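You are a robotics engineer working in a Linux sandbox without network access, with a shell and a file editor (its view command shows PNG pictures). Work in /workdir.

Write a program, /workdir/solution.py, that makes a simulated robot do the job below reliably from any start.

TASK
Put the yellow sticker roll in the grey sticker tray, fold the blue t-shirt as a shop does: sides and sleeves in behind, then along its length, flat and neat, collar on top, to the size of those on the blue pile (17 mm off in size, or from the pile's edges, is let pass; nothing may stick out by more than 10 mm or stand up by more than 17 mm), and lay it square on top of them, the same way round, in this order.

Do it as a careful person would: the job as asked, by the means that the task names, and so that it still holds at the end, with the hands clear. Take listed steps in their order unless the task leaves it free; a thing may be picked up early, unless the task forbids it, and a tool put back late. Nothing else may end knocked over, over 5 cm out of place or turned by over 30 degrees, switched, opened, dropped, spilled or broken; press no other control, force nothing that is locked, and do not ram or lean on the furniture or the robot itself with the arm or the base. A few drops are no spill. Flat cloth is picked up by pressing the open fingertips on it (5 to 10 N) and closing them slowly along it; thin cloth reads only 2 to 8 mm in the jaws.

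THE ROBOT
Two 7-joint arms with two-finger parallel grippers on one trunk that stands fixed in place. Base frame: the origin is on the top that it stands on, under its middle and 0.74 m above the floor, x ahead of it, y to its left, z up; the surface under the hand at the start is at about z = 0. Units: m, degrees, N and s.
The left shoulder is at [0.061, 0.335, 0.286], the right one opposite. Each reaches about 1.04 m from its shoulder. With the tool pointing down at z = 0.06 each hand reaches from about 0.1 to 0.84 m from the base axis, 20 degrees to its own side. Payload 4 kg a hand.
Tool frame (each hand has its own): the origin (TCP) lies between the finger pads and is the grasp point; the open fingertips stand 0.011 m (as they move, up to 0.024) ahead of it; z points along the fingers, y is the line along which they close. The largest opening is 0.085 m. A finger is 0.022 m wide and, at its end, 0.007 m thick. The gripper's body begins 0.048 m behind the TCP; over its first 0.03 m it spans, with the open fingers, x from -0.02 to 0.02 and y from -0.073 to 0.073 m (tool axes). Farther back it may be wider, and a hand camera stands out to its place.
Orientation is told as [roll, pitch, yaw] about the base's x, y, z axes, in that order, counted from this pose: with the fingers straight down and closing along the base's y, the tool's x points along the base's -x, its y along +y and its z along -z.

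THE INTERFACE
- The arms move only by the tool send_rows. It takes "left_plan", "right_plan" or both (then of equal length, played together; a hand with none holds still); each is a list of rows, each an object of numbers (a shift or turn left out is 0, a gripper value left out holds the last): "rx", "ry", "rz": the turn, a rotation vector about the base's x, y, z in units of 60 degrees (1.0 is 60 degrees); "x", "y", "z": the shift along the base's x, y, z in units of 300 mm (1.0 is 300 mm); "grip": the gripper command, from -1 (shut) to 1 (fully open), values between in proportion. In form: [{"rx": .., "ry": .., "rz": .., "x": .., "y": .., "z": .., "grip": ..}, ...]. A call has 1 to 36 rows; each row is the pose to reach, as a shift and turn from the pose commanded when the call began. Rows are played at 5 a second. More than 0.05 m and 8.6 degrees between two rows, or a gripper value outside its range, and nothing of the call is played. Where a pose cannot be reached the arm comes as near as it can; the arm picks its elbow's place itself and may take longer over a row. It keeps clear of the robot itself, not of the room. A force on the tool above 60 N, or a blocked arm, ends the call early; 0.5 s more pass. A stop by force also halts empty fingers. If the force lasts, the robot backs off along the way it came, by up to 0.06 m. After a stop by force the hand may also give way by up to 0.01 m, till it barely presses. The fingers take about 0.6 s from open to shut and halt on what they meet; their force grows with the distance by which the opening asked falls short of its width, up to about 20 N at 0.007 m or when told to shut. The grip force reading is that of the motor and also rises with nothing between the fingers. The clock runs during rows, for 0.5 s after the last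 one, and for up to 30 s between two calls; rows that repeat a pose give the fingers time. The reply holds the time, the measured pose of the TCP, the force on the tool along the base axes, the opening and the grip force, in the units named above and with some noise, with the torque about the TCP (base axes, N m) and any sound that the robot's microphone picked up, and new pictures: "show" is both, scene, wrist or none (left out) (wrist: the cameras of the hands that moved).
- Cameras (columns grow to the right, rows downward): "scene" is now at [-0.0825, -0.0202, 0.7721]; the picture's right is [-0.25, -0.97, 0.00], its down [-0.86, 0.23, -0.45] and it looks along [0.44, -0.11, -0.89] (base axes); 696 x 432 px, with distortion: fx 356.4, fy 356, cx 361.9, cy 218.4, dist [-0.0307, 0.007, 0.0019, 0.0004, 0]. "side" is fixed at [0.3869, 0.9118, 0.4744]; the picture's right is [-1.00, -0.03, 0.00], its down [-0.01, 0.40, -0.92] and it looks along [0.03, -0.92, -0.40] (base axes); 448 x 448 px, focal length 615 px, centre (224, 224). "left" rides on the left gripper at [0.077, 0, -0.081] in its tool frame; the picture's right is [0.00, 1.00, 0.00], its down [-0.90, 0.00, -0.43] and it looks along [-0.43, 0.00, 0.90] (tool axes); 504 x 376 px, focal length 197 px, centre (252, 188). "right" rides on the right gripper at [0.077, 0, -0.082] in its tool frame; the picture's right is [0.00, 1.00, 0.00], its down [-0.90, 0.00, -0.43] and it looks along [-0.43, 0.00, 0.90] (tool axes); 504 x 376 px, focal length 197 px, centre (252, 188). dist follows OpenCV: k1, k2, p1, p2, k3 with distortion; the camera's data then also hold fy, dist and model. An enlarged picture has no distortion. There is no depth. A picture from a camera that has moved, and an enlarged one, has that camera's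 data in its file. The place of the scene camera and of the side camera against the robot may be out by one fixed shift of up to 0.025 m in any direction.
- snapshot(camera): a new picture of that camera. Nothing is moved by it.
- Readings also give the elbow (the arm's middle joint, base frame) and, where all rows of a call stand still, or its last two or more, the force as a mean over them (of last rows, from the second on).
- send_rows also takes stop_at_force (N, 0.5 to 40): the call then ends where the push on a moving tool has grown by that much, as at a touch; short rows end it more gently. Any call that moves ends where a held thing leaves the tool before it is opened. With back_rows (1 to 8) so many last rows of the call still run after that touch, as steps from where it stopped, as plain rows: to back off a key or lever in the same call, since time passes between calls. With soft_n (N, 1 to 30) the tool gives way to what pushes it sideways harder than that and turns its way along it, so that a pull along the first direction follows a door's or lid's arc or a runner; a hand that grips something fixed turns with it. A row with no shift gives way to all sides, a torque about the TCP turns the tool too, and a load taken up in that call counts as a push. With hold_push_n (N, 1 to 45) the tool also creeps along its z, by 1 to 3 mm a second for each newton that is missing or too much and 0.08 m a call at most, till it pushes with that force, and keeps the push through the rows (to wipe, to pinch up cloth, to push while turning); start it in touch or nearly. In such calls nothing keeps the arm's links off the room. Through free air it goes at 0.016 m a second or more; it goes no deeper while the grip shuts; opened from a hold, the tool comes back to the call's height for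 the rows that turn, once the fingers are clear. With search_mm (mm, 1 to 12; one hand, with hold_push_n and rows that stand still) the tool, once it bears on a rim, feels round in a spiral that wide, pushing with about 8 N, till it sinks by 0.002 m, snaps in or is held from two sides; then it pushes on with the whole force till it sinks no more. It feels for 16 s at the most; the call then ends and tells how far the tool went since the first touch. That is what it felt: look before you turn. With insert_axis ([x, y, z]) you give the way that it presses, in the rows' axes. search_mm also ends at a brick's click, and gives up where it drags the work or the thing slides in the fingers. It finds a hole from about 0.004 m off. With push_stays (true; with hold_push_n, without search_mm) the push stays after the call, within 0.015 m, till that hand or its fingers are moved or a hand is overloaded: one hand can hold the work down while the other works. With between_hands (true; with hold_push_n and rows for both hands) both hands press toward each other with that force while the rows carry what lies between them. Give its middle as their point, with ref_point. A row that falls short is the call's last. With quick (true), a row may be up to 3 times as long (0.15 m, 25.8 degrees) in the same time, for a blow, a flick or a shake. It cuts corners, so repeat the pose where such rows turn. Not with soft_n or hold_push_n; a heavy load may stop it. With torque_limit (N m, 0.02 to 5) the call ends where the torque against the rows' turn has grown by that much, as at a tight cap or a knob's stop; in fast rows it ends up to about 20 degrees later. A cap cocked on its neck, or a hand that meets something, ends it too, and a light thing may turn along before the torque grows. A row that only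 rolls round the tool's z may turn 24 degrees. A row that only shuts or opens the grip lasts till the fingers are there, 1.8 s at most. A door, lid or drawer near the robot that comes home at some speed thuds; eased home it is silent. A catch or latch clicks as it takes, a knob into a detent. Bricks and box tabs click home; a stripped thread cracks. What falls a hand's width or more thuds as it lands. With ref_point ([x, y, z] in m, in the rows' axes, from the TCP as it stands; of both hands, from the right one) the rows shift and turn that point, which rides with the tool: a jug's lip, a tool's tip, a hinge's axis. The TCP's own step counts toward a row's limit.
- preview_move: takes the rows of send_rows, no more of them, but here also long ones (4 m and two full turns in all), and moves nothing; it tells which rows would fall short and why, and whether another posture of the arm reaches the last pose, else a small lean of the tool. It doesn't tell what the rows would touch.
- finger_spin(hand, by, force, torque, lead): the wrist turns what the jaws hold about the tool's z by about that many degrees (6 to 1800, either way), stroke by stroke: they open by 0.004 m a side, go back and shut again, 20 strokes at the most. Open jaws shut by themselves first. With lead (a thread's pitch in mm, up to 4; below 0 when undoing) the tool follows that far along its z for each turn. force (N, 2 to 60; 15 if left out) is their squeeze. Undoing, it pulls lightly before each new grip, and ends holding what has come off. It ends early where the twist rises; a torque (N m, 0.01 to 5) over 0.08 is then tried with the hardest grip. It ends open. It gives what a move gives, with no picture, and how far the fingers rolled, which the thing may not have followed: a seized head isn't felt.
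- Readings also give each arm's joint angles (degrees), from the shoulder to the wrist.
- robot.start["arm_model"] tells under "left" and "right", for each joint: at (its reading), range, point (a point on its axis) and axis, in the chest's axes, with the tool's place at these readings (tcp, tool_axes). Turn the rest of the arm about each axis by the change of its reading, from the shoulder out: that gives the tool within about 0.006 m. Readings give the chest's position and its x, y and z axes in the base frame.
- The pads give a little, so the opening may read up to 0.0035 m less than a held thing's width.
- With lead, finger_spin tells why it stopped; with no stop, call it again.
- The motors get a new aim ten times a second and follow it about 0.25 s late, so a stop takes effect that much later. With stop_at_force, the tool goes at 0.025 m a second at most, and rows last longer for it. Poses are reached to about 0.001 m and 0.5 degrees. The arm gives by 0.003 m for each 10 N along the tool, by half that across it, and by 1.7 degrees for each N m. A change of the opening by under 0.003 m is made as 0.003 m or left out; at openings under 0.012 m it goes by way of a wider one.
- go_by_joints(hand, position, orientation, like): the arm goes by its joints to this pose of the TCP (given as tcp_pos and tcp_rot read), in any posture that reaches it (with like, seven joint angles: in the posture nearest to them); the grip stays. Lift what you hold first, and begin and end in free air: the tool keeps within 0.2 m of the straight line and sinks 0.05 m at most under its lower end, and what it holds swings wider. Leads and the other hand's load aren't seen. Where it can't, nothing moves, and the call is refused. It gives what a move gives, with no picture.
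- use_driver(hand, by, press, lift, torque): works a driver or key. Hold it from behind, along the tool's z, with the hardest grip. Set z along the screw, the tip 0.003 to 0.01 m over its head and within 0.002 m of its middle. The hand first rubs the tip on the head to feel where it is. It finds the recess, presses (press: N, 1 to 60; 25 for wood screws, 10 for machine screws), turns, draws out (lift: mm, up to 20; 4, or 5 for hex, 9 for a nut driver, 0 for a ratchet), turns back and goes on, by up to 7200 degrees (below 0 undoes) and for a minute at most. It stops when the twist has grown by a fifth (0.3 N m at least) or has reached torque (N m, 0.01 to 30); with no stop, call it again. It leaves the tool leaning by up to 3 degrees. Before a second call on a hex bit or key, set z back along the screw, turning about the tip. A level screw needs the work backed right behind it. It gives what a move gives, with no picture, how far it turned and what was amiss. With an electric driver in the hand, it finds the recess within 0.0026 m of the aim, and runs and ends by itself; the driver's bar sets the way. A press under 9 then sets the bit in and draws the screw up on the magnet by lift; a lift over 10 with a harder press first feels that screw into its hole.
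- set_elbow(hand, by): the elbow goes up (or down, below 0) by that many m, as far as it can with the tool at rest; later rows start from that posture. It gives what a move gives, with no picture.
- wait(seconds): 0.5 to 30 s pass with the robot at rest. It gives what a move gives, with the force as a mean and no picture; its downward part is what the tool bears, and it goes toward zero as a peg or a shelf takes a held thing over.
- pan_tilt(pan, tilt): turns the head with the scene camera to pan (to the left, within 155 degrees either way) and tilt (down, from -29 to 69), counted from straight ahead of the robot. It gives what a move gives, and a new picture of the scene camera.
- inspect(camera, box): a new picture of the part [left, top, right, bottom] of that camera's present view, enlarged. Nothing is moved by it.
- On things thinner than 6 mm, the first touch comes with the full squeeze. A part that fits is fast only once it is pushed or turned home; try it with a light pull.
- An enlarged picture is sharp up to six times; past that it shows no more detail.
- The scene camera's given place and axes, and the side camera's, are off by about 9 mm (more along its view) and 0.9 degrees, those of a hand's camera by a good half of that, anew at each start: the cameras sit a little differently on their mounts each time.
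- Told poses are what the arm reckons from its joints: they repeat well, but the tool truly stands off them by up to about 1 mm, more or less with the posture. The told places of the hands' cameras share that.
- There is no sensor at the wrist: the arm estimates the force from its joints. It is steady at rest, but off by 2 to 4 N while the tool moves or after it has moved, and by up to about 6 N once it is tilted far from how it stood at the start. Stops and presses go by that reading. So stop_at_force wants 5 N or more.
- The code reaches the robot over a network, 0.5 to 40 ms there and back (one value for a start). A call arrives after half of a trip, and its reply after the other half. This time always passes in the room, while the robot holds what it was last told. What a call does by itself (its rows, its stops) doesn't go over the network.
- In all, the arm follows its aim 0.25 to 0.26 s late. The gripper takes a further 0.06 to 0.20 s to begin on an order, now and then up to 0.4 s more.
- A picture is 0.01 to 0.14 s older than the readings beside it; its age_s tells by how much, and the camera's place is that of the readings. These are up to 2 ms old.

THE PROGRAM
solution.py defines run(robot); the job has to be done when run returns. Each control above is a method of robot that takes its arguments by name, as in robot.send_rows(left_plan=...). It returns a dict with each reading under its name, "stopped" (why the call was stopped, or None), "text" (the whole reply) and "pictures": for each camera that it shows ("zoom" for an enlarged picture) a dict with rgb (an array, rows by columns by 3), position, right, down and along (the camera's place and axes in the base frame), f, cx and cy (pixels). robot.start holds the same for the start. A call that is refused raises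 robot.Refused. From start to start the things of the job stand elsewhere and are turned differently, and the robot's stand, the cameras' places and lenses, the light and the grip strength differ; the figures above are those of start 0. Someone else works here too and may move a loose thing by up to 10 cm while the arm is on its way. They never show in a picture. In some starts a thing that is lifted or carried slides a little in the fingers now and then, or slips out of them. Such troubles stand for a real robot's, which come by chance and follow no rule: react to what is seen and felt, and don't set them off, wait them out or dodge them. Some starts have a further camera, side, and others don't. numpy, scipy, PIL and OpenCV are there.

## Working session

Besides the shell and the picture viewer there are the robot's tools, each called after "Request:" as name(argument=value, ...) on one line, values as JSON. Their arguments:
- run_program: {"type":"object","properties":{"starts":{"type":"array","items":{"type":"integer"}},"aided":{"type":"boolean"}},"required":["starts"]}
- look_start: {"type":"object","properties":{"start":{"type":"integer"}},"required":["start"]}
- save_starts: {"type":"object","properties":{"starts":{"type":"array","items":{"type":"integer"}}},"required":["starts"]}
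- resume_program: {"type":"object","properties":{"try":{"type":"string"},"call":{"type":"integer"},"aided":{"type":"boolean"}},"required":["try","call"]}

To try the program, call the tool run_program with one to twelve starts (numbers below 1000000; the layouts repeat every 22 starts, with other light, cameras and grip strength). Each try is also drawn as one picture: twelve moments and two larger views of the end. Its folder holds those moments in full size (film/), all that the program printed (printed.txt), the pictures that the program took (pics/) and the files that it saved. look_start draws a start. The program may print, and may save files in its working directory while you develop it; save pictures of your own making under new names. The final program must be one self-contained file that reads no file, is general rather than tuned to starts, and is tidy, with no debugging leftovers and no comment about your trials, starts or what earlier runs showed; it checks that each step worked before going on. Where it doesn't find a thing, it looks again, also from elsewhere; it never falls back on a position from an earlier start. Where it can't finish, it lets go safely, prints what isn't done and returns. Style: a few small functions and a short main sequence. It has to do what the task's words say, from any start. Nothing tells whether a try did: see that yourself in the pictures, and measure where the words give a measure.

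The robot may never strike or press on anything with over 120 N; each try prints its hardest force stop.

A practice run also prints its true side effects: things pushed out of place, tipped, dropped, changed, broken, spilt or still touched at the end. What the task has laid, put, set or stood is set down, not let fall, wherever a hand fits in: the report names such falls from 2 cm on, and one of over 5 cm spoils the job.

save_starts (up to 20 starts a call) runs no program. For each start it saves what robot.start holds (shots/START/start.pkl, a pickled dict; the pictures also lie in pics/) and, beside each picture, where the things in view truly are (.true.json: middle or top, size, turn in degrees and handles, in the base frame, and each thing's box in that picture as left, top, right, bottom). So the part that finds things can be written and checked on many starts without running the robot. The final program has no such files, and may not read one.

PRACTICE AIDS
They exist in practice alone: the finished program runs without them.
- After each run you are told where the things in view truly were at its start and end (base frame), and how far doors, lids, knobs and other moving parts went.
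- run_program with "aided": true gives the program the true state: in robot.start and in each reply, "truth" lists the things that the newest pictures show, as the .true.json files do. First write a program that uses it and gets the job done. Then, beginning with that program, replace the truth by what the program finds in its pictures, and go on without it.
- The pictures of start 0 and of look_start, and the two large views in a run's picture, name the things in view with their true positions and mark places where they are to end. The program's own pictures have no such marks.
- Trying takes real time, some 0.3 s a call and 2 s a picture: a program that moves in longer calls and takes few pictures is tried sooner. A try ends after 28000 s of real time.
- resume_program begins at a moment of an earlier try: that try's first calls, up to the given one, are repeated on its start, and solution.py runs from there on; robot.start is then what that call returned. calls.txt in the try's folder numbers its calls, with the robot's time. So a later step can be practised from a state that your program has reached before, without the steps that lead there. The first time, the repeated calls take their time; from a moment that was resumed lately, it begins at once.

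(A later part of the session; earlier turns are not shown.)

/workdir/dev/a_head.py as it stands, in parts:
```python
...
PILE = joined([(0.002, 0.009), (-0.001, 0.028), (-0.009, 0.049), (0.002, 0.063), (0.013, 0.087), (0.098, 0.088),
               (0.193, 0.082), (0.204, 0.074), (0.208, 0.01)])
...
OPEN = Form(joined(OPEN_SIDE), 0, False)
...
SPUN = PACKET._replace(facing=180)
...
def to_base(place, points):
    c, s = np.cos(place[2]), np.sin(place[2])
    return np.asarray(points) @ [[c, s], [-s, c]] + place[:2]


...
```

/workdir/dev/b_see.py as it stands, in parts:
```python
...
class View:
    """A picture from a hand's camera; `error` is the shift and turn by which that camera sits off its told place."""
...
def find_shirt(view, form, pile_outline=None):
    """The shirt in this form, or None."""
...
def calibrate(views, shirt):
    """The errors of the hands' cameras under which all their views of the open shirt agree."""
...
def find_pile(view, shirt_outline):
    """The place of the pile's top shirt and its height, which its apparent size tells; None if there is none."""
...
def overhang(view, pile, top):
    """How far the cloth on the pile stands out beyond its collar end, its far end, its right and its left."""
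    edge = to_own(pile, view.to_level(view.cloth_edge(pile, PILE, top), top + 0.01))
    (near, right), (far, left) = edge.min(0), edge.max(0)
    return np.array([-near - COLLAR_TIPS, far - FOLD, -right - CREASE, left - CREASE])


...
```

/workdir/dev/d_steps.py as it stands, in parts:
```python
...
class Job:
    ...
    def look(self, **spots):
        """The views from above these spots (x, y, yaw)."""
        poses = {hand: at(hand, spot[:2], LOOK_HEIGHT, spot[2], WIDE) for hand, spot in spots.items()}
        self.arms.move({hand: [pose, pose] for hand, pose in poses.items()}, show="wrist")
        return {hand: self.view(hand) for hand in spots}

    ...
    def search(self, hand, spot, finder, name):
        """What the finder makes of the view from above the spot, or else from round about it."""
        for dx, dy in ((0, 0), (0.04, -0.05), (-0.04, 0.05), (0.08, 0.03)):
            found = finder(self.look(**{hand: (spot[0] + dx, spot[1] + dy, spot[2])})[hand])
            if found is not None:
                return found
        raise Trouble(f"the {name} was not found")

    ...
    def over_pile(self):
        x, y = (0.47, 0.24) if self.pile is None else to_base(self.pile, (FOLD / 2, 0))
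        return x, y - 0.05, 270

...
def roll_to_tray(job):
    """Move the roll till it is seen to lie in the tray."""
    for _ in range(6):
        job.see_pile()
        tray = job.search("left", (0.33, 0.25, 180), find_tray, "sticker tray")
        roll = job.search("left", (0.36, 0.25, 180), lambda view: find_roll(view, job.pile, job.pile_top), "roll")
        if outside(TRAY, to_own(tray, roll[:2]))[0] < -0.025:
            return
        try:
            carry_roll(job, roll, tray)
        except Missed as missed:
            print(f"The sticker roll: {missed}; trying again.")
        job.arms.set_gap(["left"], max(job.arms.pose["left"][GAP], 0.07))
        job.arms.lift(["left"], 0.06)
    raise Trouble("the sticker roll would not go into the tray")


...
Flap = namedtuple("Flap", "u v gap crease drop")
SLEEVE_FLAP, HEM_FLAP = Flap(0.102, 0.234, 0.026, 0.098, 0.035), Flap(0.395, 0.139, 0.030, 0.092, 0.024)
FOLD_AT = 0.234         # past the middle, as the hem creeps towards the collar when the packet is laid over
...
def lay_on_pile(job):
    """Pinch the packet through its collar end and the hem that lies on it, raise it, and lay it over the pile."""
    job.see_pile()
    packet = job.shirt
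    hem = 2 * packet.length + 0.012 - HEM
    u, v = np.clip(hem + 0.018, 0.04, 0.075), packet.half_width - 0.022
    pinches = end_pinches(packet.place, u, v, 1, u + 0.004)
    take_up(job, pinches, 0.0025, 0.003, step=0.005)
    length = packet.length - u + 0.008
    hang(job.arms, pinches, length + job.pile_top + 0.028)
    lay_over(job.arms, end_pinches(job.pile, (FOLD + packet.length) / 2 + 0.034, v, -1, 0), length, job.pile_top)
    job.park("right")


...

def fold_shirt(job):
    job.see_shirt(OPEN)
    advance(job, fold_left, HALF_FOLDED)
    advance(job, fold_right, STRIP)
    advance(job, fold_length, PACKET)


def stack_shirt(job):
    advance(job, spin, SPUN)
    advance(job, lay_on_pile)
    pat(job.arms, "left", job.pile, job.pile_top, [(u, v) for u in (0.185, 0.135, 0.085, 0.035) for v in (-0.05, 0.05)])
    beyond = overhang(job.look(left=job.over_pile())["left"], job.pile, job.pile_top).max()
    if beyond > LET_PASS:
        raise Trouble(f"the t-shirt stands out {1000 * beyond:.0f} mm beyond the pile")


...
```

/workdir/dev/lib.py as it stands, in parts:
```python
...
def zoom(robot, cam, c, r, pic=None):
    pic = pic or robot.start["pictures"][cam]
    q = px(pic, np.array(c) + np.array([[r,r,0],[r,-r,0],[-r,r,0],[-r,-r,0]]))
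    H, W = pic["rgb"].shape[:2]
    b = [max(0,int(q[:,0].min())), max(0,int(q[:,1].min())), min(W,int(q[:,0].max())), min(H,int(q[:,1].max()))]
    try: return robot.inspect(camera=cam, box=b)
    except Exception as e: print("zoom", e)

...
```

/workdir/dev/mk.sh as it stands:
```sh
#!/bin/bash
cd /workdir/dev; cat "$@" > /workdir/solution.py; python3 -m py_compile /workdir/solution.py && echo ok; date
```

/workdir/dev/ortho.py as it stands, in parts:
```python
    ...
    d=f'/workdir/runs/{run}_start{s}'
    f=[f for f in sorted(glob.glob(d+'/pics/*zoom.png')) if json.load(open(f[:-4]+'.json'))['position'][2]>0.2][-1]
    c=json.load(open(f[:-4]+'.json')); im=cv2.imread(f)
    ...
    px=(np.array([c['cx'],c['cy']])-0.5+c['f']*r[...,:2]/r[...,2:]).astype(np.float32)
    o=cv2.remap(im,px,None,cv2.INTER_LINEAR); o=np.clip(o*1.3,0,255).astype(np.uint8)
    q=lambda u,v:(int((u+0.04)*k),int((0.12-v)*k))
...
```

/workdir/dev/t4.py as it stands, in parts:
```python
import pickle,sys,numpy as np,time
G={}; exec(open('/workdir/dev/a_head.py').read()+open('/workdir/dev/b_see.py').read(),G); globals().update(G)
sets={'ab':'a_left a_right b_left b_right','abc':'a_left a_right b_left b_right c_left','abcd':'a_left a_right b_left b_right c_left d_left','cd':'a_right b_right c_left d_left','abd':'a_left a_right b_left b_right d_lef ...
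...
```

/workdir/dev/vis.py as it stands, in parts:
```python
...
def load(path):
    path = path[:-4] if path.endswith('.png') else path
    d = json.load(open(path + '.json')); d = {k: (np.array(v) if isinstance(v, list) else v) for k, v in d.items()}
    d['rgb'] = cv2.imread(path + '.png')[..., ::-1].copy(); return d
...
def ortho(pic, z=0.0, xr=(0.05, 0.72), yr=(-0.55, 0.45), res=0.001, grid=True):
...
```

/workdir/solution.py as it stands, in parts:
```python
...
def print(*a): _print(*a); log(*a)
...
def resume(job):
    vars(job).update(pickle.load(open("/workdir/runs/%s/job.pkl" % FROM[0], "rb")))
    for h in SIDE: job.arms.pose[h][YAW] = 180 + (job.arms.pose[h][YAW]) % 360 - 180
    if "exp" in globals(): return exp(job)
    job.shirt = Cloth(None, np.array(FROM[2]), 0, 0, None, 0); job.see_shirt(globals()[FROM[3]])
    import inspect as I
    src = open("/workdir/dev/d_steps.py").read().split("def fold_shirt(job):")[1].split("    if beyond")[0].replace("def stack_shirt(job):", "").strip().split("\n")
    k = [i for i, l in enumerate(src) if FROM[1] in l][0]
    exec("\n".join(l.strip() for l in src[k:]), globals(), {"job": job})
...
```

View /workdir/pics/o.png

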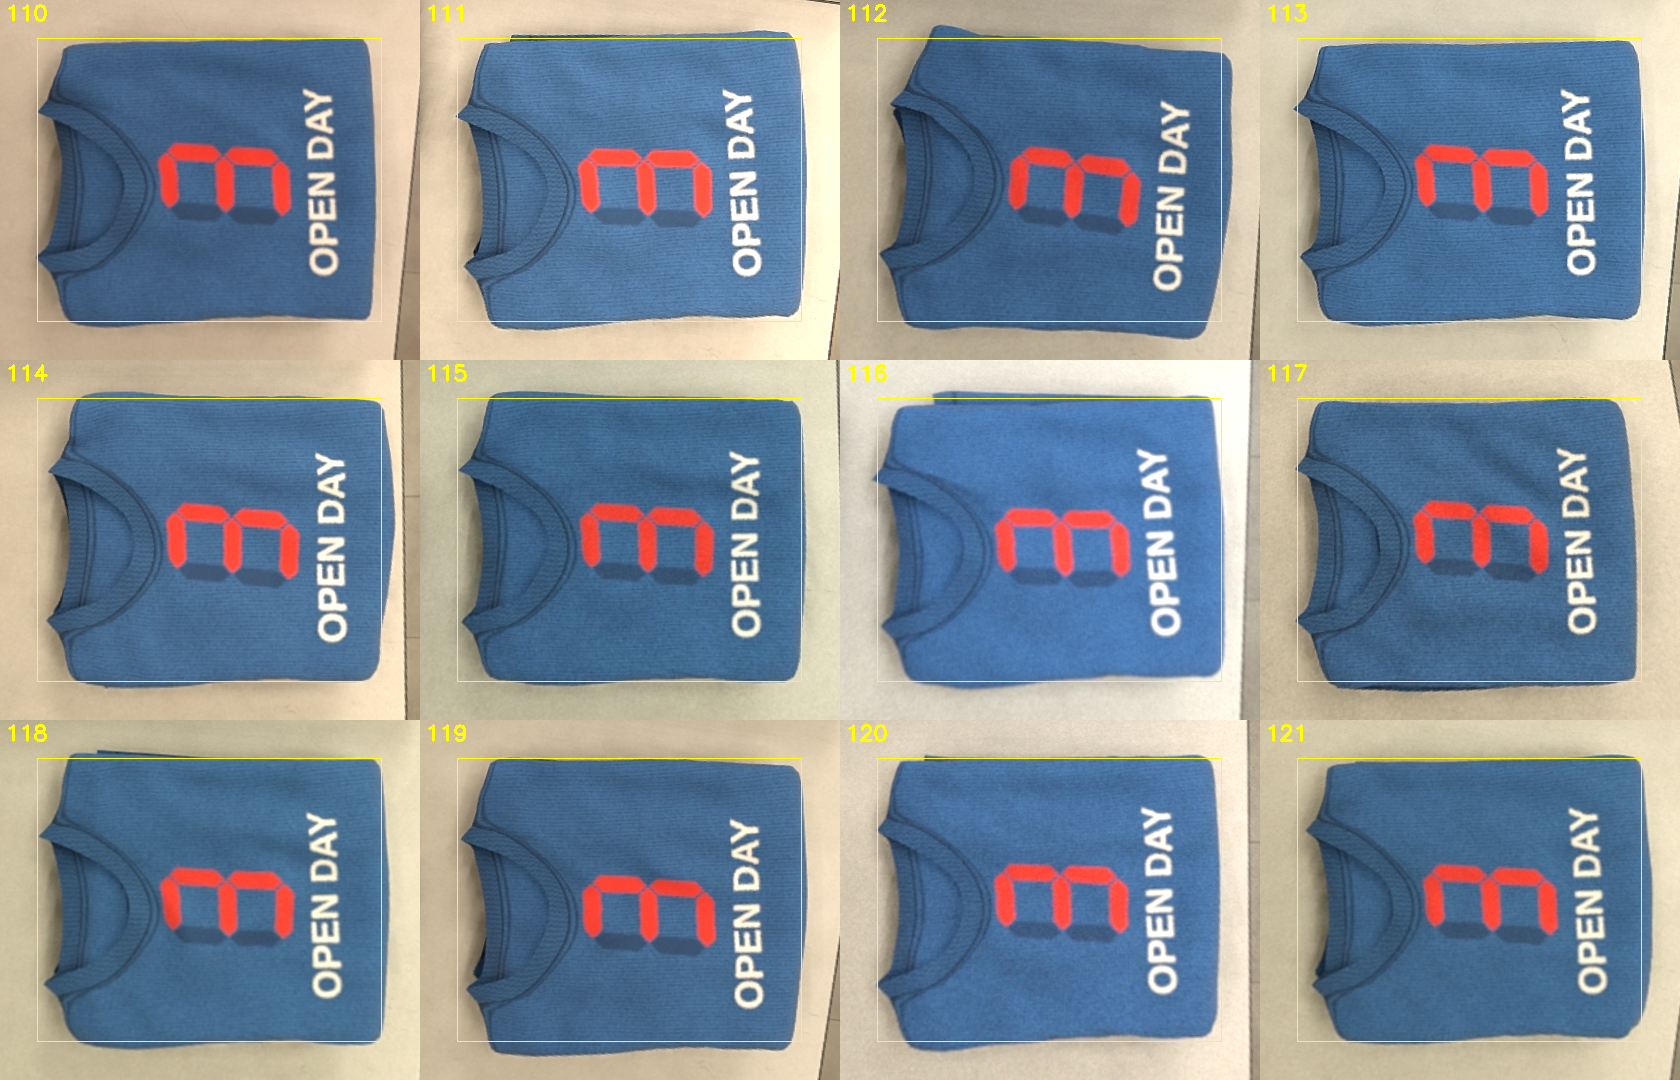

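```bash
cd /workdir; python3 - <<'EOF'
def edit(p, pairs):
    s=open(p).read()
    for a,b in pairs:
        assert s.count(a)==1,a; s=s.replace(a,b)
    open(p,'w').write(s)
edit('dev/d_steps.py',[
("Flap(0.102, 0.234, 0.026, 0.098, 0.035), Flap(0.395, 0.139, 0.030, 0.092, 0.024)","Flap(0.102, 0.234, 0.026, 0.097, 0.035), Flap(0.395, 0.139, 0.030, 0.091, 0.024)"),
("/ 2 + 0.034, v","/ 2 + 0.033, v"),
('''        except Missed as missed:
            print(f"The sticker roll: {missed}; trying again.")''','''        except Trouble as trouble:
            print(f"The sticker roll: {trouble}; trying again.")'''),
('''    beyond = overhang(job.look(left=job.over_pile())["left"], job.pile, job.pile_top).max()
''','''    beyond = job.search("left", job.over_pile(), lambda view: overhang(view, job.pile, job.pile_top), "pile").max()
'''),
('''def fold_shirt(job):
''','''def fold_shirt(job):
    """Fold in the left side, then the right, then the length."""
'''),
('''def stack_shirt(job):
''','''def stack_shirt(job):
    """Turn the packet over onto the pile, pat it flat from its fold to its shoulders, and see that it lies square."""
'''),
])
edit('dev/b_see.py',[
('''its right and its left."""
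''','''its right and its left."""
'''),
('''    (near, right), (far, left) = edge.min(0), edge.max(0)
''','''    if len(edge) < 50:
        return None
    (near, right), (far, left) = edge.min(0), edge.max(0)
'''),
])
EOF
for f in a_head b_see c_arms d_steps; do tail -c 60 dev/$f.py | cat -A | tail -3; done
dev/mk.sh a_head.py b_see.py c_arms.py d_steps.py; python3 dev/fake.py 0; awk 'length>120' solution.py; wc solution.py; python3 -m pyflakes solution.py 2>&1 | head; grep -n -B3 -A2 '^# -----' solution.py
```

```text
 return np.where(crosses.sum(1) % 2, -distance, distance)$
$
$
    return xs[1 + int(np.median(drop.argmax(0)))]$
$
$
            raise Missed("the fingers are empty")$
$
$
ess(Trouble, robot.Refused):$
            withdraw(job.arms)$
ok
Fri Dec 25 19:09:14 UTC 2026
dry run 0 calls 103 time 201
  734  4352 35081 solution.py
python3.13: No module named pyflakes
71-    return np.where(crosses.sum(1) % 2, -distance, distance)
72-
73-
74:# ---------------------------------------------------------------- seeing
75-
76-CELL = 0.003
--
238-    return xs[1 + int(np.median(drop.argmax(0)))]
239-
240-
241:# ---------------------------------------------------------------- moving
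242-
243-SIDE = {"left": 1, "right": -1}
--
364-            raise Missed("the fingers are empty")
365-
366-
367:# ---------------------------------------------------------------- looking about
368-
369-LOOK_HEIGHT = 0.32
--
442-    raise Trouble("the views of the t-shirt do not agree")
443-
444-
445:# ---------------------------------------------------------------- the sticker roll
446-
447-def roll_to_tray(job):
--
489-        arms.move({"left": way[::-1]}, step=0.03)
490-
491-
492:# ---------------------------------------------------------------- handling cloth
493-
494-# The inner finger stands on `point`; the outer one starts `gap` away, at the cloth's edge, and closes `inward`.
--
587-    arms.move({hand: changed(arms.pose[hand], up=max(0.1 - arms.pose[hand][2], 0)) for hand in SIDE})
588-
589-
590:# ---------------------------------------------------------------- the shirt
591-
592-# Where a side is pinched and how wide, the v of its crease, and the height from which it is dropped.
--
700-    raise Trouble(f"the step {step.__name__} left the t-shirt out of shape")
701-
702-
703:# ---------------------------------------------------------------- the job
704-
705-def fold_shirt(job):
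```

```bash
cd /workdir; python3 - <<'EOF'
import ast,re,collections
s=open('solution.py').read(); t=ast.parse(s)
names=set()
for n in ast.walk(t):
    if isinstance(n,(ast.FunctionDef,ast.ClassDef)): names.add(n.name)
    if isinstance(n,ast.Name) and isinstance(n.ctx,ast.Store): names.add(n.id)
print([n for n in names if len(re.findall(r'\b'+n+r'\b',s))<2])
EOF
cp solution.py dev/final_v1.py; md5sum solution.py
```

```text
['run']
d2da02cd9e6d60d5776f8069269103c9  solution.py
```

Request:
run_program(starts=[12,13,14,15,16,17,18,19,20,21])

```text
start 12: the program ran to its end; ended at 226 s after 104 calls; force stops 0; side effects: none; picture: runs/027_start12/film.png
truly, at the start (base frame, m): yellow sticker roll middle [0.466, 0.261, 0.054], turned 88.0 degrees; day tray top [0.164, 0.213, 0.004], turned 92.0 degrees; blue t-shirt middle [0.371, -0.131, 0.002], its own corners (two of the hem, then the upper outer ends) [[0.598, 0.042, 0.002], [0.607, -0.291, 0.002], [0.263, -0.386, 0.003], [0.249, 0.118, 0.003]], the middle of its top edge [0.168, -0.136, 0.002], 100% lying open; folded blue t-shirt middle [0.439, 0.256, 0.031], turned 89.0 degrees; folded blue t-shirt middle [0.441, 0.266, 0.01], turned 87.0 degrees
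truly, at the end (base frame, m): yellow sticker roll middle [0.162, 0.215, 0.016], turned 49.0 degrees; day tray top [0.164, 0.213, 0.004], turned 92.0 degrees; blue t-shirt middle [0.455, 0.259, 0.052], its own corners (two of the hem, then the upper outer ends) [[0.364, 0.221, 0.052], [0.365, 0.294, 0.051], [0.426, 0.216, 0.051], [0.422, 0.307, 0.058]], the middle of its top edge [0.342, 0.256, 0.043], 27% lying open; folded blue t-shirt middle [0.44, 0.257, 0.031], turned 89.0 degrees; folded blue t-shirt middle [0.441, 0.266, 0.01], turned 87.0 degrees; grey sticker tray middle [0.164, 0.213, 0.011], turned 92.0 degrees

start 13: the program ran to its end; ended at 236 s after 103 calls; force stops 0; side effects: none; picture: runs/027_start13/film.png
truly, at the start (base frame, m): yellow sticker roll middle [0.472, 0.183, 0.054], turned 83.0 degrees; day tray top [0.201, 0.229, 0.004], turned 56.0 degrees; blue t-shirt middle [0.332, -0.202, 0.002], its own corners (two of the hem, then the upper outer ends) [[0.549, -0.017, 0.002], [0.576, -0.348, 0.002], [0.238, -0.462, 0.003], [0.197, 0.041, 0.003]], the middle of its top edge [0.13, -0.218, 0.002], 100% lying open; folded blue t-shirt middle [0.445, 0.181, 0.031], turned 84.0 degrees; folded blue t-shirt middle [0.447, 0.195, 0.01], turned 81.0 degrees; grey sticker tray middle [0.201, 0.229, 0.011], turned 56.0 degrees
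truly, at the end (base frame, m): yellow sticker roll middle [0.198, 0.228, 0.016], turned 67.0 degrees; day tray top [0.201, 0.229, 0.004], turned 56.0 degrees; blue t-shirt middle [0.459, 0.18, 0.052], its own corners (two of the hem, then the upper outer ends) [[0.359, 0.16, 0.051], [0.373, 0.215, 0.05], [0.421, 0.134, 0.051], [0.436, 0.23, 0.056]], the middle of its top edge [0.348, 0.189, 0.044], 28% lying open; folded blue t-shirt middle [0.445, 0.181, 0.031], turned 84.0 degrees; folded blue t-shirt middle [0.447, 0.195, 0.01], turned 81.0 degrees; grey sticker tray middle [0.201, 0.229, 0.011], turned 56.0 degrees

start 14: the program ran to its end; ended at 237 s after 104 calls; force stops 0; side effects: none; picture: runs/027_start14/film.png
truly, at the start (base frame, m): yellow sticker roll middle [0.532, 0.209, 0.054], turned 98.0 degrees; day tray top [0.187, 0.202, 0.004], turned 88.0 degrees; blue t-shirt middle [0.383, -0.181, 0.002], its own corners (two of the hem, then the upper outer ends) [[0.615, -0.015, 0.002], [0.614, -0.348, 0.002], [0.267, -0.433, 0.003], [0.269, 0.072, 0.003]], the middle of its top edge [0.18, -0.18, 0.002], 100% lying open; folded blue t-shirt middle [0.507, 0.2, 0.031], turned 100.0 degrees; folded blue t-shirt middle [0.505, 0.202, 0.01], turned 97.0 degrees; grey sticker tray middle [0.187, 0.202, 0.011], turned 88.0 degrees; pliers middle [0.27, 0.538, 0.068], turned 170.0 degrees
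truly, at the end (base frame, m): yellow sticker roll middle [0.184, 0.204, 0.016], turned 64.0 degrees; day tray top [0.187, 0.202, 0.004], turned 88.0 degrees; blue t-shirt middle [0.512, 0.181, 0.051], its own corners (two of the hem, then the upper outer ends) [[0.426, 0.149, 0.051], [0.42, 0.208, 0.053], [0.495, 0.139, 0.051], [0.428, 0.163, 0.048]], the middle of its top edge [0.422, 0.119, 0.045], 29% lying open; folded blue t-shirt middle [0.507, 0.2, 0.031], turned 100.0 degrees; folded blue t-shirt middle [0.505, 0.202, 0.01], turned 97.0 degrees
Stopped, as the t-shirt stands out 30 mm beyond the pile.  Not done: laying it square on the pile.

start 15: the program ran to its end; ended at 234 s after 103 calls; force stops 0; side effects: none; picture: runs/027_start15/film.png
truly, at the start (base frame, m): yellow sticker roll middle [0.478, 0.268, 0.054], turned 93.0 degrees; day tray top [0.239, 0.23, 0.004], turned 89.0 degrees; blue t-shirt middle [0.361, -0.143, 0.002], its own corners (two of the hem, then the upper outer ends) [[0.576, 0.043, 0.002], [0.607, -0.288, 0.002], [0.271, -0.404, 0.005], [0.224, 0.097, 0.003]], the middle of its top edge [0.159, -0.162, 0.002], 100% lying open; folded blue t-shirt middle [0.452, 0.261, 0.031], turned 94.0 degrees; folded blue t-shirt middle [0.45, 0.268, 0.01], turned 92.0 degrees; grey sticker tray middle [0.239, 0.23, 0.011], turned 89.0 degrees
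truly, at the end (base frame, m): yellow sticker roll middle [0.239, 0.23, 0.016], turned 72.0 degrees; day tray top [0.239, 0.23, 0.004], turned 89.0 degrees; blue t-shirt middle [0.46, 0.26, 0.052], its own corners (two of the hem, then the upper outer ends) [[0.364, 0.217, 0.051], [0.371, 0.284, 0.054], [0.432, 0.203, 0.051], [0.427, 0.298, 0.055]], the middle of its top edge [0.349, 0.252, 0.043], 29% lying open; folded blue t-shirt middle [0.452, 0.261, 0.031], turned 94.0 degrees; folded blue t-shirt middle [0.45, 0.268, 0.01], turned 92.0 degrees; grey sticker tray middle [0.239, 0.23, 0.011], turned 89.0 degrees

start 16: the program ran to its end; ended at 233 s after 103 calls; force stops 0; side effects: none; picture: runs/027_start16/film.png
truly, at the start (base frame, m): yellow sticker roll middle [0.492, 0.276, 0.054], turned 87.0 degrees; day tray top [0.242, 0.299, 0.004], turned 93.0 degrees; blue t-shirt middle [0.372, -0.153, 0.002], its own corners (two of the hem, then the upper outer ends) [[0.601, 0.016, 0.002], [0.605, -0.317, 0.002], [0.26, -0.407, 0.003], [0.255, 0.098, 0.004]], the middle of its top edge [0.169, -0.156, 0.002], 100% lying open; folded blue t-shirt middle [0.465, 0.272, 0.031], turned 89.0 degrees; folded blue t-shirt middle [0.467, 0.282, 0.01], turned 86.0 degrees; pliers middle [0.22, 0.588, 0.068], turned 170.0 degrees; grey sticker tray middle [0.242, 0.299, 0.011], turned 93.0 degrees
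truly, at the end (base frame, m): yellow sticker roll middle [0.241, 0.299, 0.016], turned 85.0 degrees; day tray top [0.242, 0.299, 0.004], turned 93.0 degrees; blue t-shirt middle [0.481, 0.273, 0.052], its own corners (two of the hem, then the upper outer ends) [[0.387, 0.234, 0.052], [0.395, 0.308, 0.05], [0.444, 0.22, 0.051], [0.458, 0.321, 0.056]], the middle of its top edge [0.367, 0.272, 0.043], 29% lying open; folded blue t-shirt middle [0.465, 0.272, 0.031], turned 89.0 degrees; folded blue t-shirt middle [0.467, 0.282, 0.01], turned 86.0 degrees; grey sticker tray middle [0.242, 0.299, 0.011], turned 93.0 degrees

start 17: the program ran to its end; ended at 234 s after 103 calls; force stops 0; side effects: none; picture: runs/027_start17/film.png
truly, at the start (base frame, m): yellow sticker roll middle [0.516, 0.202, 0.054], turned 93.0 degrees; day tray top [0.185, 0.144, 0.004], turned 99.0 degrees; blue t-shirt middle [0.383, -0.196, 0.002], its own corners (two of the hem, then the upper outer ends) [[0.601, -0.012, 0.002], [0.627, -0.344, 0.002], [0.288, -0.457, 0.003], [0.249, 0.046, 0.003]], the middle of its top edge [0.181, -0.212, 0.002], 100% lying open; folded blue t-shirt middle [0.491, 0.196, 0.031], turned 95.0 degrees; folded blue t-shirt middle [0.489, 0.201, 0.01], turned 92.0 degrees; pliers middle [0.27, 0.538, 0.068], turned 170.0 degrees; grey sticker tray middle [0.185, 0.144, 0.011], turned 99.0 degrees
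truly, at the end (base frame, m): yellow sticker roll middle [0.183, 0.144, 0.016], turned 48.0 degrees; day tray top [0.185, 0.144, 0.004], turned 99.0 degrees; blue t-shirt middle [0.508, 0.199, 0.052], its own corners (two of the hem, then the upper outer ends) [[0.416, 0.165, 0.052], [0.414, 0.228, 0.051], [0.48, 0.15, 0.051], [0.476, 0.247, 0.057]], the middle of its top edge [0.394, 0.187, 0.043], 28% lying open; folded blue t-shirt middle [0.491, 0.195, 0.031], turned 95.0 degrees; folded blue t-shirt middle [0.489, 0.201, 0.01], turned 92.0 degrees; grey sticker tray middle [0.185, 0.144, 0.011], turned 99.0 degrees

start 18: the program ran to its end; ended at 232 s after 103 calls; force stops 0; side effects: none; picture: runs/027_start18/film.png
truly, at the start (base frame, m): yellow sticker roll middle [0.479, 0.265, 0.054], turned 93.0 degrees; day tray top [0.191, 0.307, 0.004], turned 92.0 degrees; blue t-shirt middle [0.331, -0.152, 0.002], its own corners (two of the hem, then the upper outer ends) [[0.551, 0.03, 0.002], [0.573, -0.303, 0.002], [0.234, -0.412, 0.003], [0.199, 0.092, 0.003]], the middle of its top edge [0.129, -0.166, 0.002], 100% lying open; folded blue t-shirt middle [0.453, 0.259, 0.031], turned 95.0 degrees; folded blue t-shirt middle [0.451, 0.265, 0.01], turned 92.0 degrees; grey sticker tray middle [0.191, 0.307, 0.011], turned 92.0 degrees; pliers middle [0.22, 0.588, 0.068], turned 170.0 degrees
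truly, at the end (base frame, m): yellow sticker roll middle [0.186, 0.308, 0.016], turned 91.0 degrees; day tray top [0.191, 0.307, 0.004], turned 92.0 degrees; blue t-shirt middle [0.466, 0.262, 0.052], its own corners (two of the hem, then the upper outer ends) [[0.384, 0.224, 0.054], [0.373, 0.285, 0.051], [0.436, 0.211, 0.052], [0.433, 0.311, 0.055]], the middle of its top edge [0.356, 0.251, 0.043], 27% lying open; folded blue t-shirt middle [0.453, 0.259, 0.031], turned 95.0 degrees; folded blue t-shirt middle [0.451, 0.265, 0.01], turned 92.0 degrees; grey sticker tray middle [0.191, 0.307, 0.011], turned 92.0 degrees

start 19: the program ran to its end; ended at 236 s after 103 calls; force stops 0; side effects: none; picture: runs/027_start19/film.png
truly, at the start (base frame, m): yellow sticker roll middle [0.47, 0.233, 0.054], turned 95.0 degrees; day tray top [0.1, 0.146, 0.004], turned 121.0 degrees; blue t-shirt middle [0.336, -0.173, 0.002], its own corners (two of the hem, then the upper outer ends) [[0.563, 0.0, 0.002], [0.572, -0.333, 0.002], [0.228, -0.429, 0.003], [0.214, 0.076, 0.003]], the middle of its top edge [0.133, -0.179, 0.002], 100% lying open; folded blue t-shirt middle [0.444, 0.226, 0.031], turned 96.0 degrees; folded blue t-shirt middle [0.442, 0.231, 0.01], turned 93.0 degrees
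truly, at the end (base frame, m): yellow sticker roll middle [0.096, 0.146, 0.016], turned 29.0 degrees; day tray top [0.097, 0.146, 0.004], turned 121.0 degrees; blue t-shirt middle [0.456, 0.23, 0.052], its own corners (two of the hem, then the upper outer ends) [[0.37, 0.198, 0.051], [0.361, 0.254, 0.051], [0.424, 0.18, 0.052], [0.419, 0.28, 0.056]], the middle of its top edge [0.345, 0.211, 0.043], 28% lying open; folded blue t-shirt middle [0.444, 0.226, 0.031], turned 96.0 degrees; folded blue t-shirt middle [0.442, 0.231, 0.01], turned 93.0 degrees

start 20: the program ran to its end; ended at 234 s after 103 calls; force stops 0; side effects: none; picture: runs/027_start20/film.png
truly, at the start (base frame, m): yellow sticker roll middle [0.478, 0.238, 0.054], turned 95.0 degrees; day tray top [0.188, 0.313, 0.004], turned 98.0 degrees; blue t-shirt middle [0.362, -0.145, 0.002], its own corners (two of the hem, then the upper outer ends) [[0.586, 0.032, 0.002], [0.601, -0.301, 0.002], [0.259, -0.403, 0.003], [0.236, 0.102, 0.003]], the middle of its top edge [0.159, -0.154, 0.002], 100% lying open; folded blue t-shirt middle [0.452, 0.23, 0.031], turned 96.0 degrees; folded blue t-shirt middle [0.45, 0.235, 0.01], turned 94.0 degrees; grey sticker tray middle [0.188, 0.313, 0.011], turned 98.0 degrees; pliers middle [0.22, 0.588, 0.068], turned 170.0 degrees
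truly, at the end (base frame, m): yellow sticker roll middle [0.185, 0.315, 0.016], turned 98.0 degrees; day tray top [0.188, 0.313, 0.004], turned 98.0 degrees; blue t-shirt middle [0.46, 0.232, 0.052], its own corners (two of the hem, then the upper outer ends) [[0.378, 0.19, 0.051], [0.365, 0.241, 0.052], [0.434, 0.176, 0.051], [0.425, 0.277, 0.055]], the middle of its top edge [0.35, 0.223, 0.043], 27% lying open; folded blue t-shirt middle [0.452, 0.231, 0.031], turned 96.0 degrees; folded blue t-shirt middle [0.45, 0.235, 0.01], turned 94.0 degrees; grey sticker tray middle [0.188, 0.313, 0.011], turned 98.0 degrees

start 21: the program ran to its end; ended at 229 s after 103 calls; force stops 0; side effects: none; picture: runs/027_start21/film.png
truly, at the start (base frame, m): yellow sticker roll middle [0.528, 0.282, 0.054], turned 85.0 degrees; day tray top [0.241, 0.247, 0.004], turned 117.0 degrees; blue t-shirt middle [0.397, -0.128, 0.002], its own corners (two of the hem, then the upper outer ends) [[0.624, 0.045, 0.002], [0.633, -0.288, 0.002], [0.289, -0.384, 0.003], [0.275, 0.121, 0.003]], the middle of its top edge [0.194, -0.134, 0.002], 100% lying open; folded blue t-shirt middle [0.501, 0.279, 0.031], turned 86.0 degrees; folded blue t-shirt middle [0.503, 0.291, 0.01], turned 83.0 degrees; grey sticker tray middle [0.241, 0.247, 0.011], turned 117.0 degrees; pliers middle [0.27, 0.588, 0.068], turned 170.0 degrees
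truly, at the end (base frame, m): yellow sticker roll middle [0.236, 0.249, 0.016], turned 66.0 degrees; day tray top [0.241, 0.247, 0.004], turned 117.0 degrees; blue t-shirt middle [0.513, 0.277, 0.052], its own corners (two of the hem, then the upper outer ends) [[0.414, 0.259, 0.052], [0.42, 0.317, 0.052], [0.481, 0.232, 0.051], [0.491, 0.332, 0.055]], the middle of its top edge [0.404, 0.291, 0.044], 27% lying open; folded blue t-shirt middle [0.502, 0.279, 0.031], turned 86.0 degrees; folded blue t-shirt middle [0.503, 0.291, 0.01], turned 83.0 degrees; grey sticker tray middle [0.241, 0.247, 0.011], turned 117.0 degrees
```

```bash
cd /workdir; ls runs/027_start14/pics | tr '\n' ' '; tail -45 runs/027_start14/calls.txt | cut -c1-200
```

```text
000_left.json 000_left.png 000_right.json 000_right.png 000_scene.json 000_scene.png 000_side.json 000_side.png 005_right.json 005_right.png 006_left.json 006_left.png 006_right.json 006_right.png 007_left.json 007_left.png 007_right.json 007_right.png 010_left.json 010_left.png 011_left.json 011_left.png 013_left.json 013_left.png 014_left.json 014_left.png 015_left.json 015_left.png 024_left.json 024_left.png 026_left.json 026_left.png 027_left.json 027_left.png 030_right.json 030_right.png 043_right.json 043_right.png 051_right.json 051_right.png 063_right.json 063_right.png 082_right.json 082_right.png 090_right.json 090_right.png 091_left.json 091_left.png 131_left.json 131_left.png 60 152.7 s send_rows
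61 154.8 s send_rows
62 157.1 s send_rows
63 160.5 s send_rows
64 166.5 s send_rows
65 168.2 s send_rows
66 173.9 s send_rows
67 175.9 s send_rows
68 177.6 s send_rows
69 179.4 s send_rows
70 182.4 s send_rows
71 183.9 s send_rows
72 184.7 s send_rows
73 187.4 s send_rows
74 191.1 s send_rows
75 193.9 s send_rows
76 195.0 s send_rows
77 196.5 s send_rows
78 199.2 s send_rows
79 202.8 s send_rows
80 204.4 s send_rows
81 205.3 s send_rows
82 206.9 s send_rows
83 208.6 s send_rows
84 209.5 s send_rows
85 211.0 s send_rows
86 212.6 s send_rows
87 213.5 s send_rows
88 215.1 s send_rows
89 216.6 s send_rows
90 217.5 s send_rows
91 219.1 s send_rows
92 220.5 s send_rows
93 221.5 s send_rows
94 223.0 s send_rows
95 224.6 s send_rows
96 225.5 s send_rows
97 227.1 s send_rows
98 228.6 s send_rows
99 229.6 s send_rows
100 231.1 s send_rows
101 232.6 s send_rows
102 233.6 s send_rows
103 236.5 s send_rows
104 237.3 s send_rows
```

View /workdir/runs/027_start14/film.png

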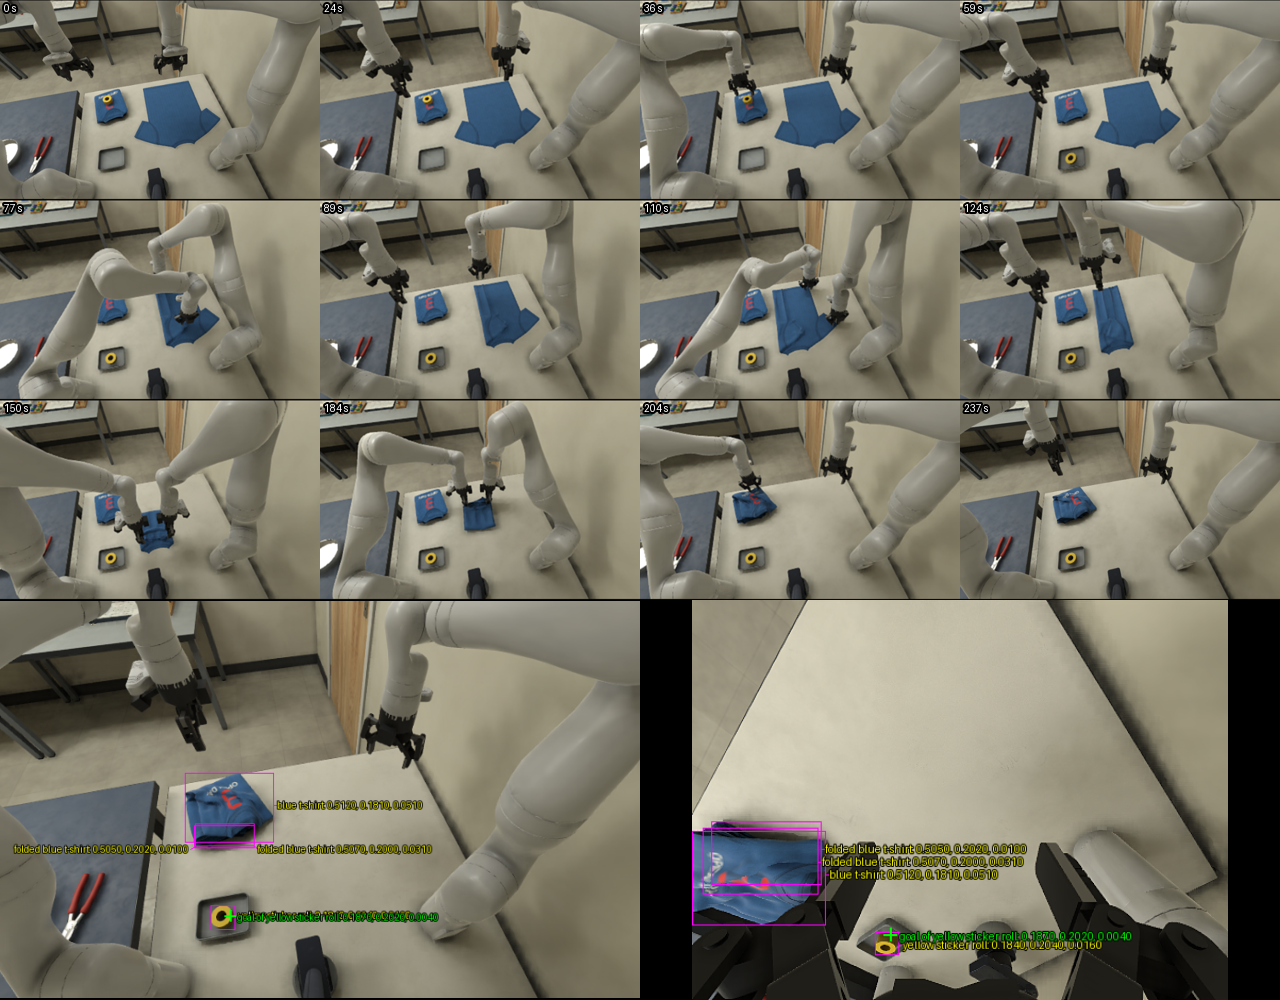

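```bash
cd /workdir; python3 - <<'EOF'
import cv2,numpy as np
d='runs/027_start14/pics/'
a=cv2.imread(d+'090_right.png')[60:300,120:400]; b=cv2.imread(d+'131_left.png')[40:280,110:390]; c=cv2.imread('runs/027_start14/film/09_184s.png') if 0 else None
import glob; f=sorted(glob.glob('runs/027_start14/film/*')); print(f)
c=cv2.imread(f[9]); print(c.shape); h,w=c.shape[:2]; c=c[int(h*.3):int(h*.75),int(w*.33):int(w*.66)]
cv2.imwrite('pics/m.png',np.hstack([cv2.resize(x,(616,528),interpolation=cv2.INTER_CUBIC) for x in (a,b,c)]))
EOF
```

```text
['runs/027_start14/film/00_0s.png', 'runs/027_start14/film/01_24s.png', 'runs/027_start14/film/02_36s.png', 'runs/027_start14/film/03_59s.png', 'runs/027_start14/film/04_77s.png', 'runs/027_start14/film/05_89s.png', 'runs/027_start14/film/06_110s.png', 'runs/027_start14/film/07_124s.png', 'runs/027_start14/film/08_150s.png', 'runs/027_start14/film/09_184s.png', 'runs/027_start14/film/10_204s.png', 'runs/027_start14/film/11_237s.png']
(400, 640, 3)
```

View /workdir/pics/m.png

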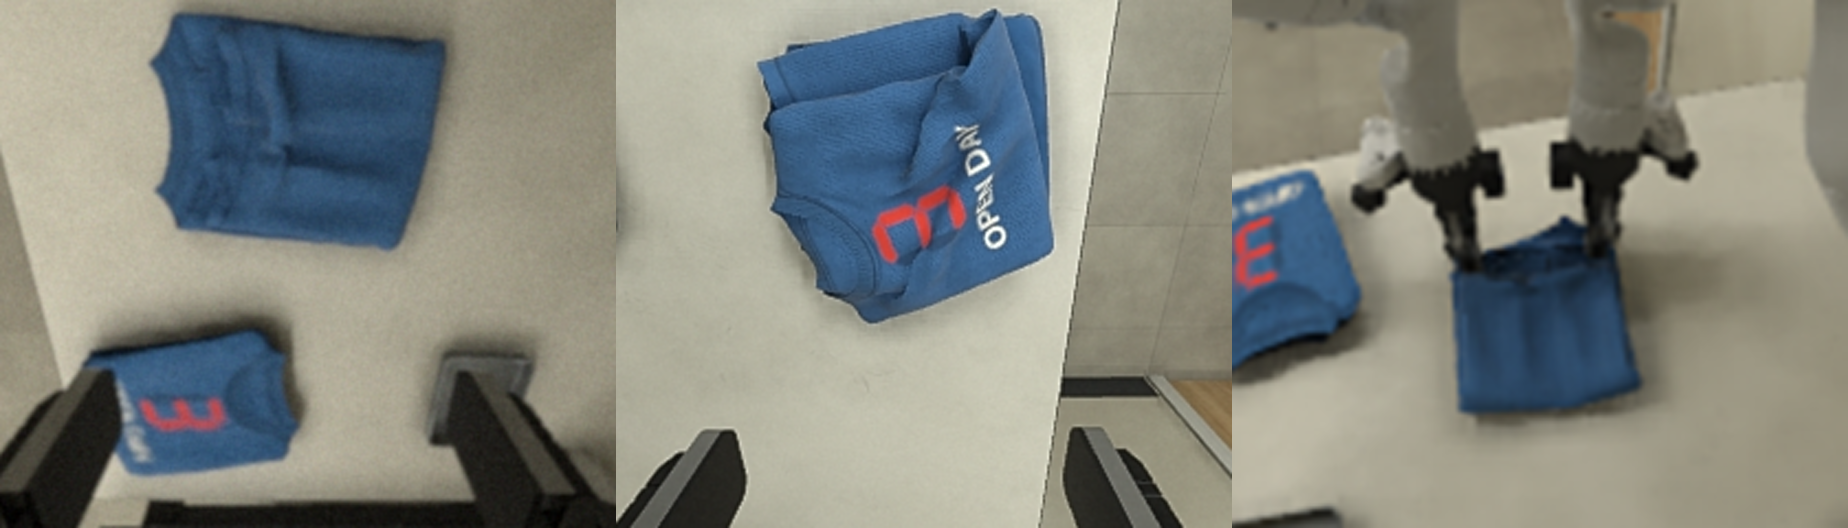

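```bash
cd /workdir; cat > dev/rejob.py <<'EOF'
#!/usr/bin/env python3
# rebuild job.pkl of unaided tries from their pictures
import sys,glob,json,pickle,cv2,numpy as np
G={}; exec(open('/workdir/dev/a_head.py').read()+open('/workdir/dev/b_see.py').read(),G); globals().update(G)
def pic(f):
    c=json.load(open(f[:-4]+'.json')); c={k:np.array(v) if isinstance(v,list) else v for k,v in c.items()}; c['rgb']=cv2.imread(f)[...,::-1]; return c
def one(d):
    Lf,Rf=sorted(glob.glob(d+'/pics/*_left.png')),sorted(glob.glob(d+'/pics/*_right.png'))
    sh=find_shirt(View(pic(Rf[1])),OPEN)
    err,place,mis=calibrate([('left',View(pic(Lf[1]))),('right',View(pic(Rf[2]))),('left',View(pic(Lf[2]))),('right',View(pic(Rf[3]))),('left',View(pic(Lf[3])))],sh.place)
    pile,top=find_pile(View(pic(Lf[4]),err['left']),sh.outline)
    sp=find_shirt(View(pic(Rf[-1]),err['right']),SPUN,to_base(pile,PILE))
    pile,top=find_pile(View(pic(Lf[-2]),err['left']),sp.outline)
    o=overhang(View(pic(Lf[-1]),err['left']),pile,top)
    pickle.dump(dict(error=err,pile=pile,pile_top=top,far_edge=0.65,misses=0,spun=tuple(sp[1:])),open(d+'/job.pkl','wb'))
    return ' '.join(map(str,(d.split('start')[-1],'misfit %.4f'%mis,'pile mid',np.round(to_base(pile,(0.0995,0)),3),round(np.degrees(pile[2]),1),round(top,3),'L %.4f hw %.4f'%(sp.length,sp.half_width),'over',np.round(o*1000).astype(int))))
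from multiprocessing import Pool
for l in Pool(4).map(one,sorted(glob.glob(f'/workdir/runs/{sys.argv[1]}_start*'),key=lambda d:int(d.split('start')[-1]))): print(l)
EOF
python3 dev/rejob.py 027
python3 - <<'EOF'
s=open('/workdir/dev/ortho.py').read()
s=s.replace("f=[f for f in sorted(glob.glob(d+'/pics/*zoom.png')) if json.load(open(f[:-4]+'.json'))['position'][2]>0.2][-1]","f=([f for f in sorted(glob.glob(d+'/pics/*zoom.png')) if json.load(open(f[:-4]+'.json'))['position'][2]>0.2] or sorted(glob.glob(d+'/pics/*_left.png')))[-1]").replace("cv2.INTER_LINEAR","cv2.INTER_CUBIC")
open('/workdir/dev/ortho.py','w').write(s)
EOF
python3 dev/ortho.py 027 12 13 14 15 16 17 18 19 20 21
```

```text
12 misfit 0.0007 pile mid [0.44  0.259] -0.5 0.041 L 0.2304 hw 0.0942 over [-4  5  4  3]
13 misfit 0.0007 pile mid [0.446 0.184] -5.6 0.043 L 0.2312 hw 0.0945 over [-5  2  6 -1]
14 misfit 0.0006 pile mid [0.508 0.202] 9.5 0.043 L 0.2283 hw 0.0902 over [ 1 -9 30 -4]
15 misfit 0.0007 pile mid [0.452 0.264] 4.5 0.042 L 0.2302 hw 0.0938 over [ 3 -3  8  1]
16 misfit 0.0006 pile mid [0.465 0.276] -0.9 0.042 L 0.2325 hw 0.0939 over [-2  5  3  2]
17 misfit 0.0007 pile mid [0.49  0.198] 4.8 0.041 L 0.2323 hw 0.0939 over [-7  7  2 -2]
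18 misfit 0.0005 pile mid [0.454 0.261] 4.9 0.043 L 0.2339 hw 0.0922 over [-4  3  1 -2]
19 misfit 0.0005 pile mid [0.444 0.228] 6.2 0.043 L 0.2327 hw 0.0933 over [-4  3  4  0]
20 misfit 0.0007 pile mid [0.453 0.234] 5.8 0.042 L 0.2328 hw 0.0932 over [-1 -3  3 -2]
21 misfit 0.0005 pile mid [0.503 0.282] -4.3 0.043 L 0.2281 hw 0.0919 over [0 0 3 4]
```

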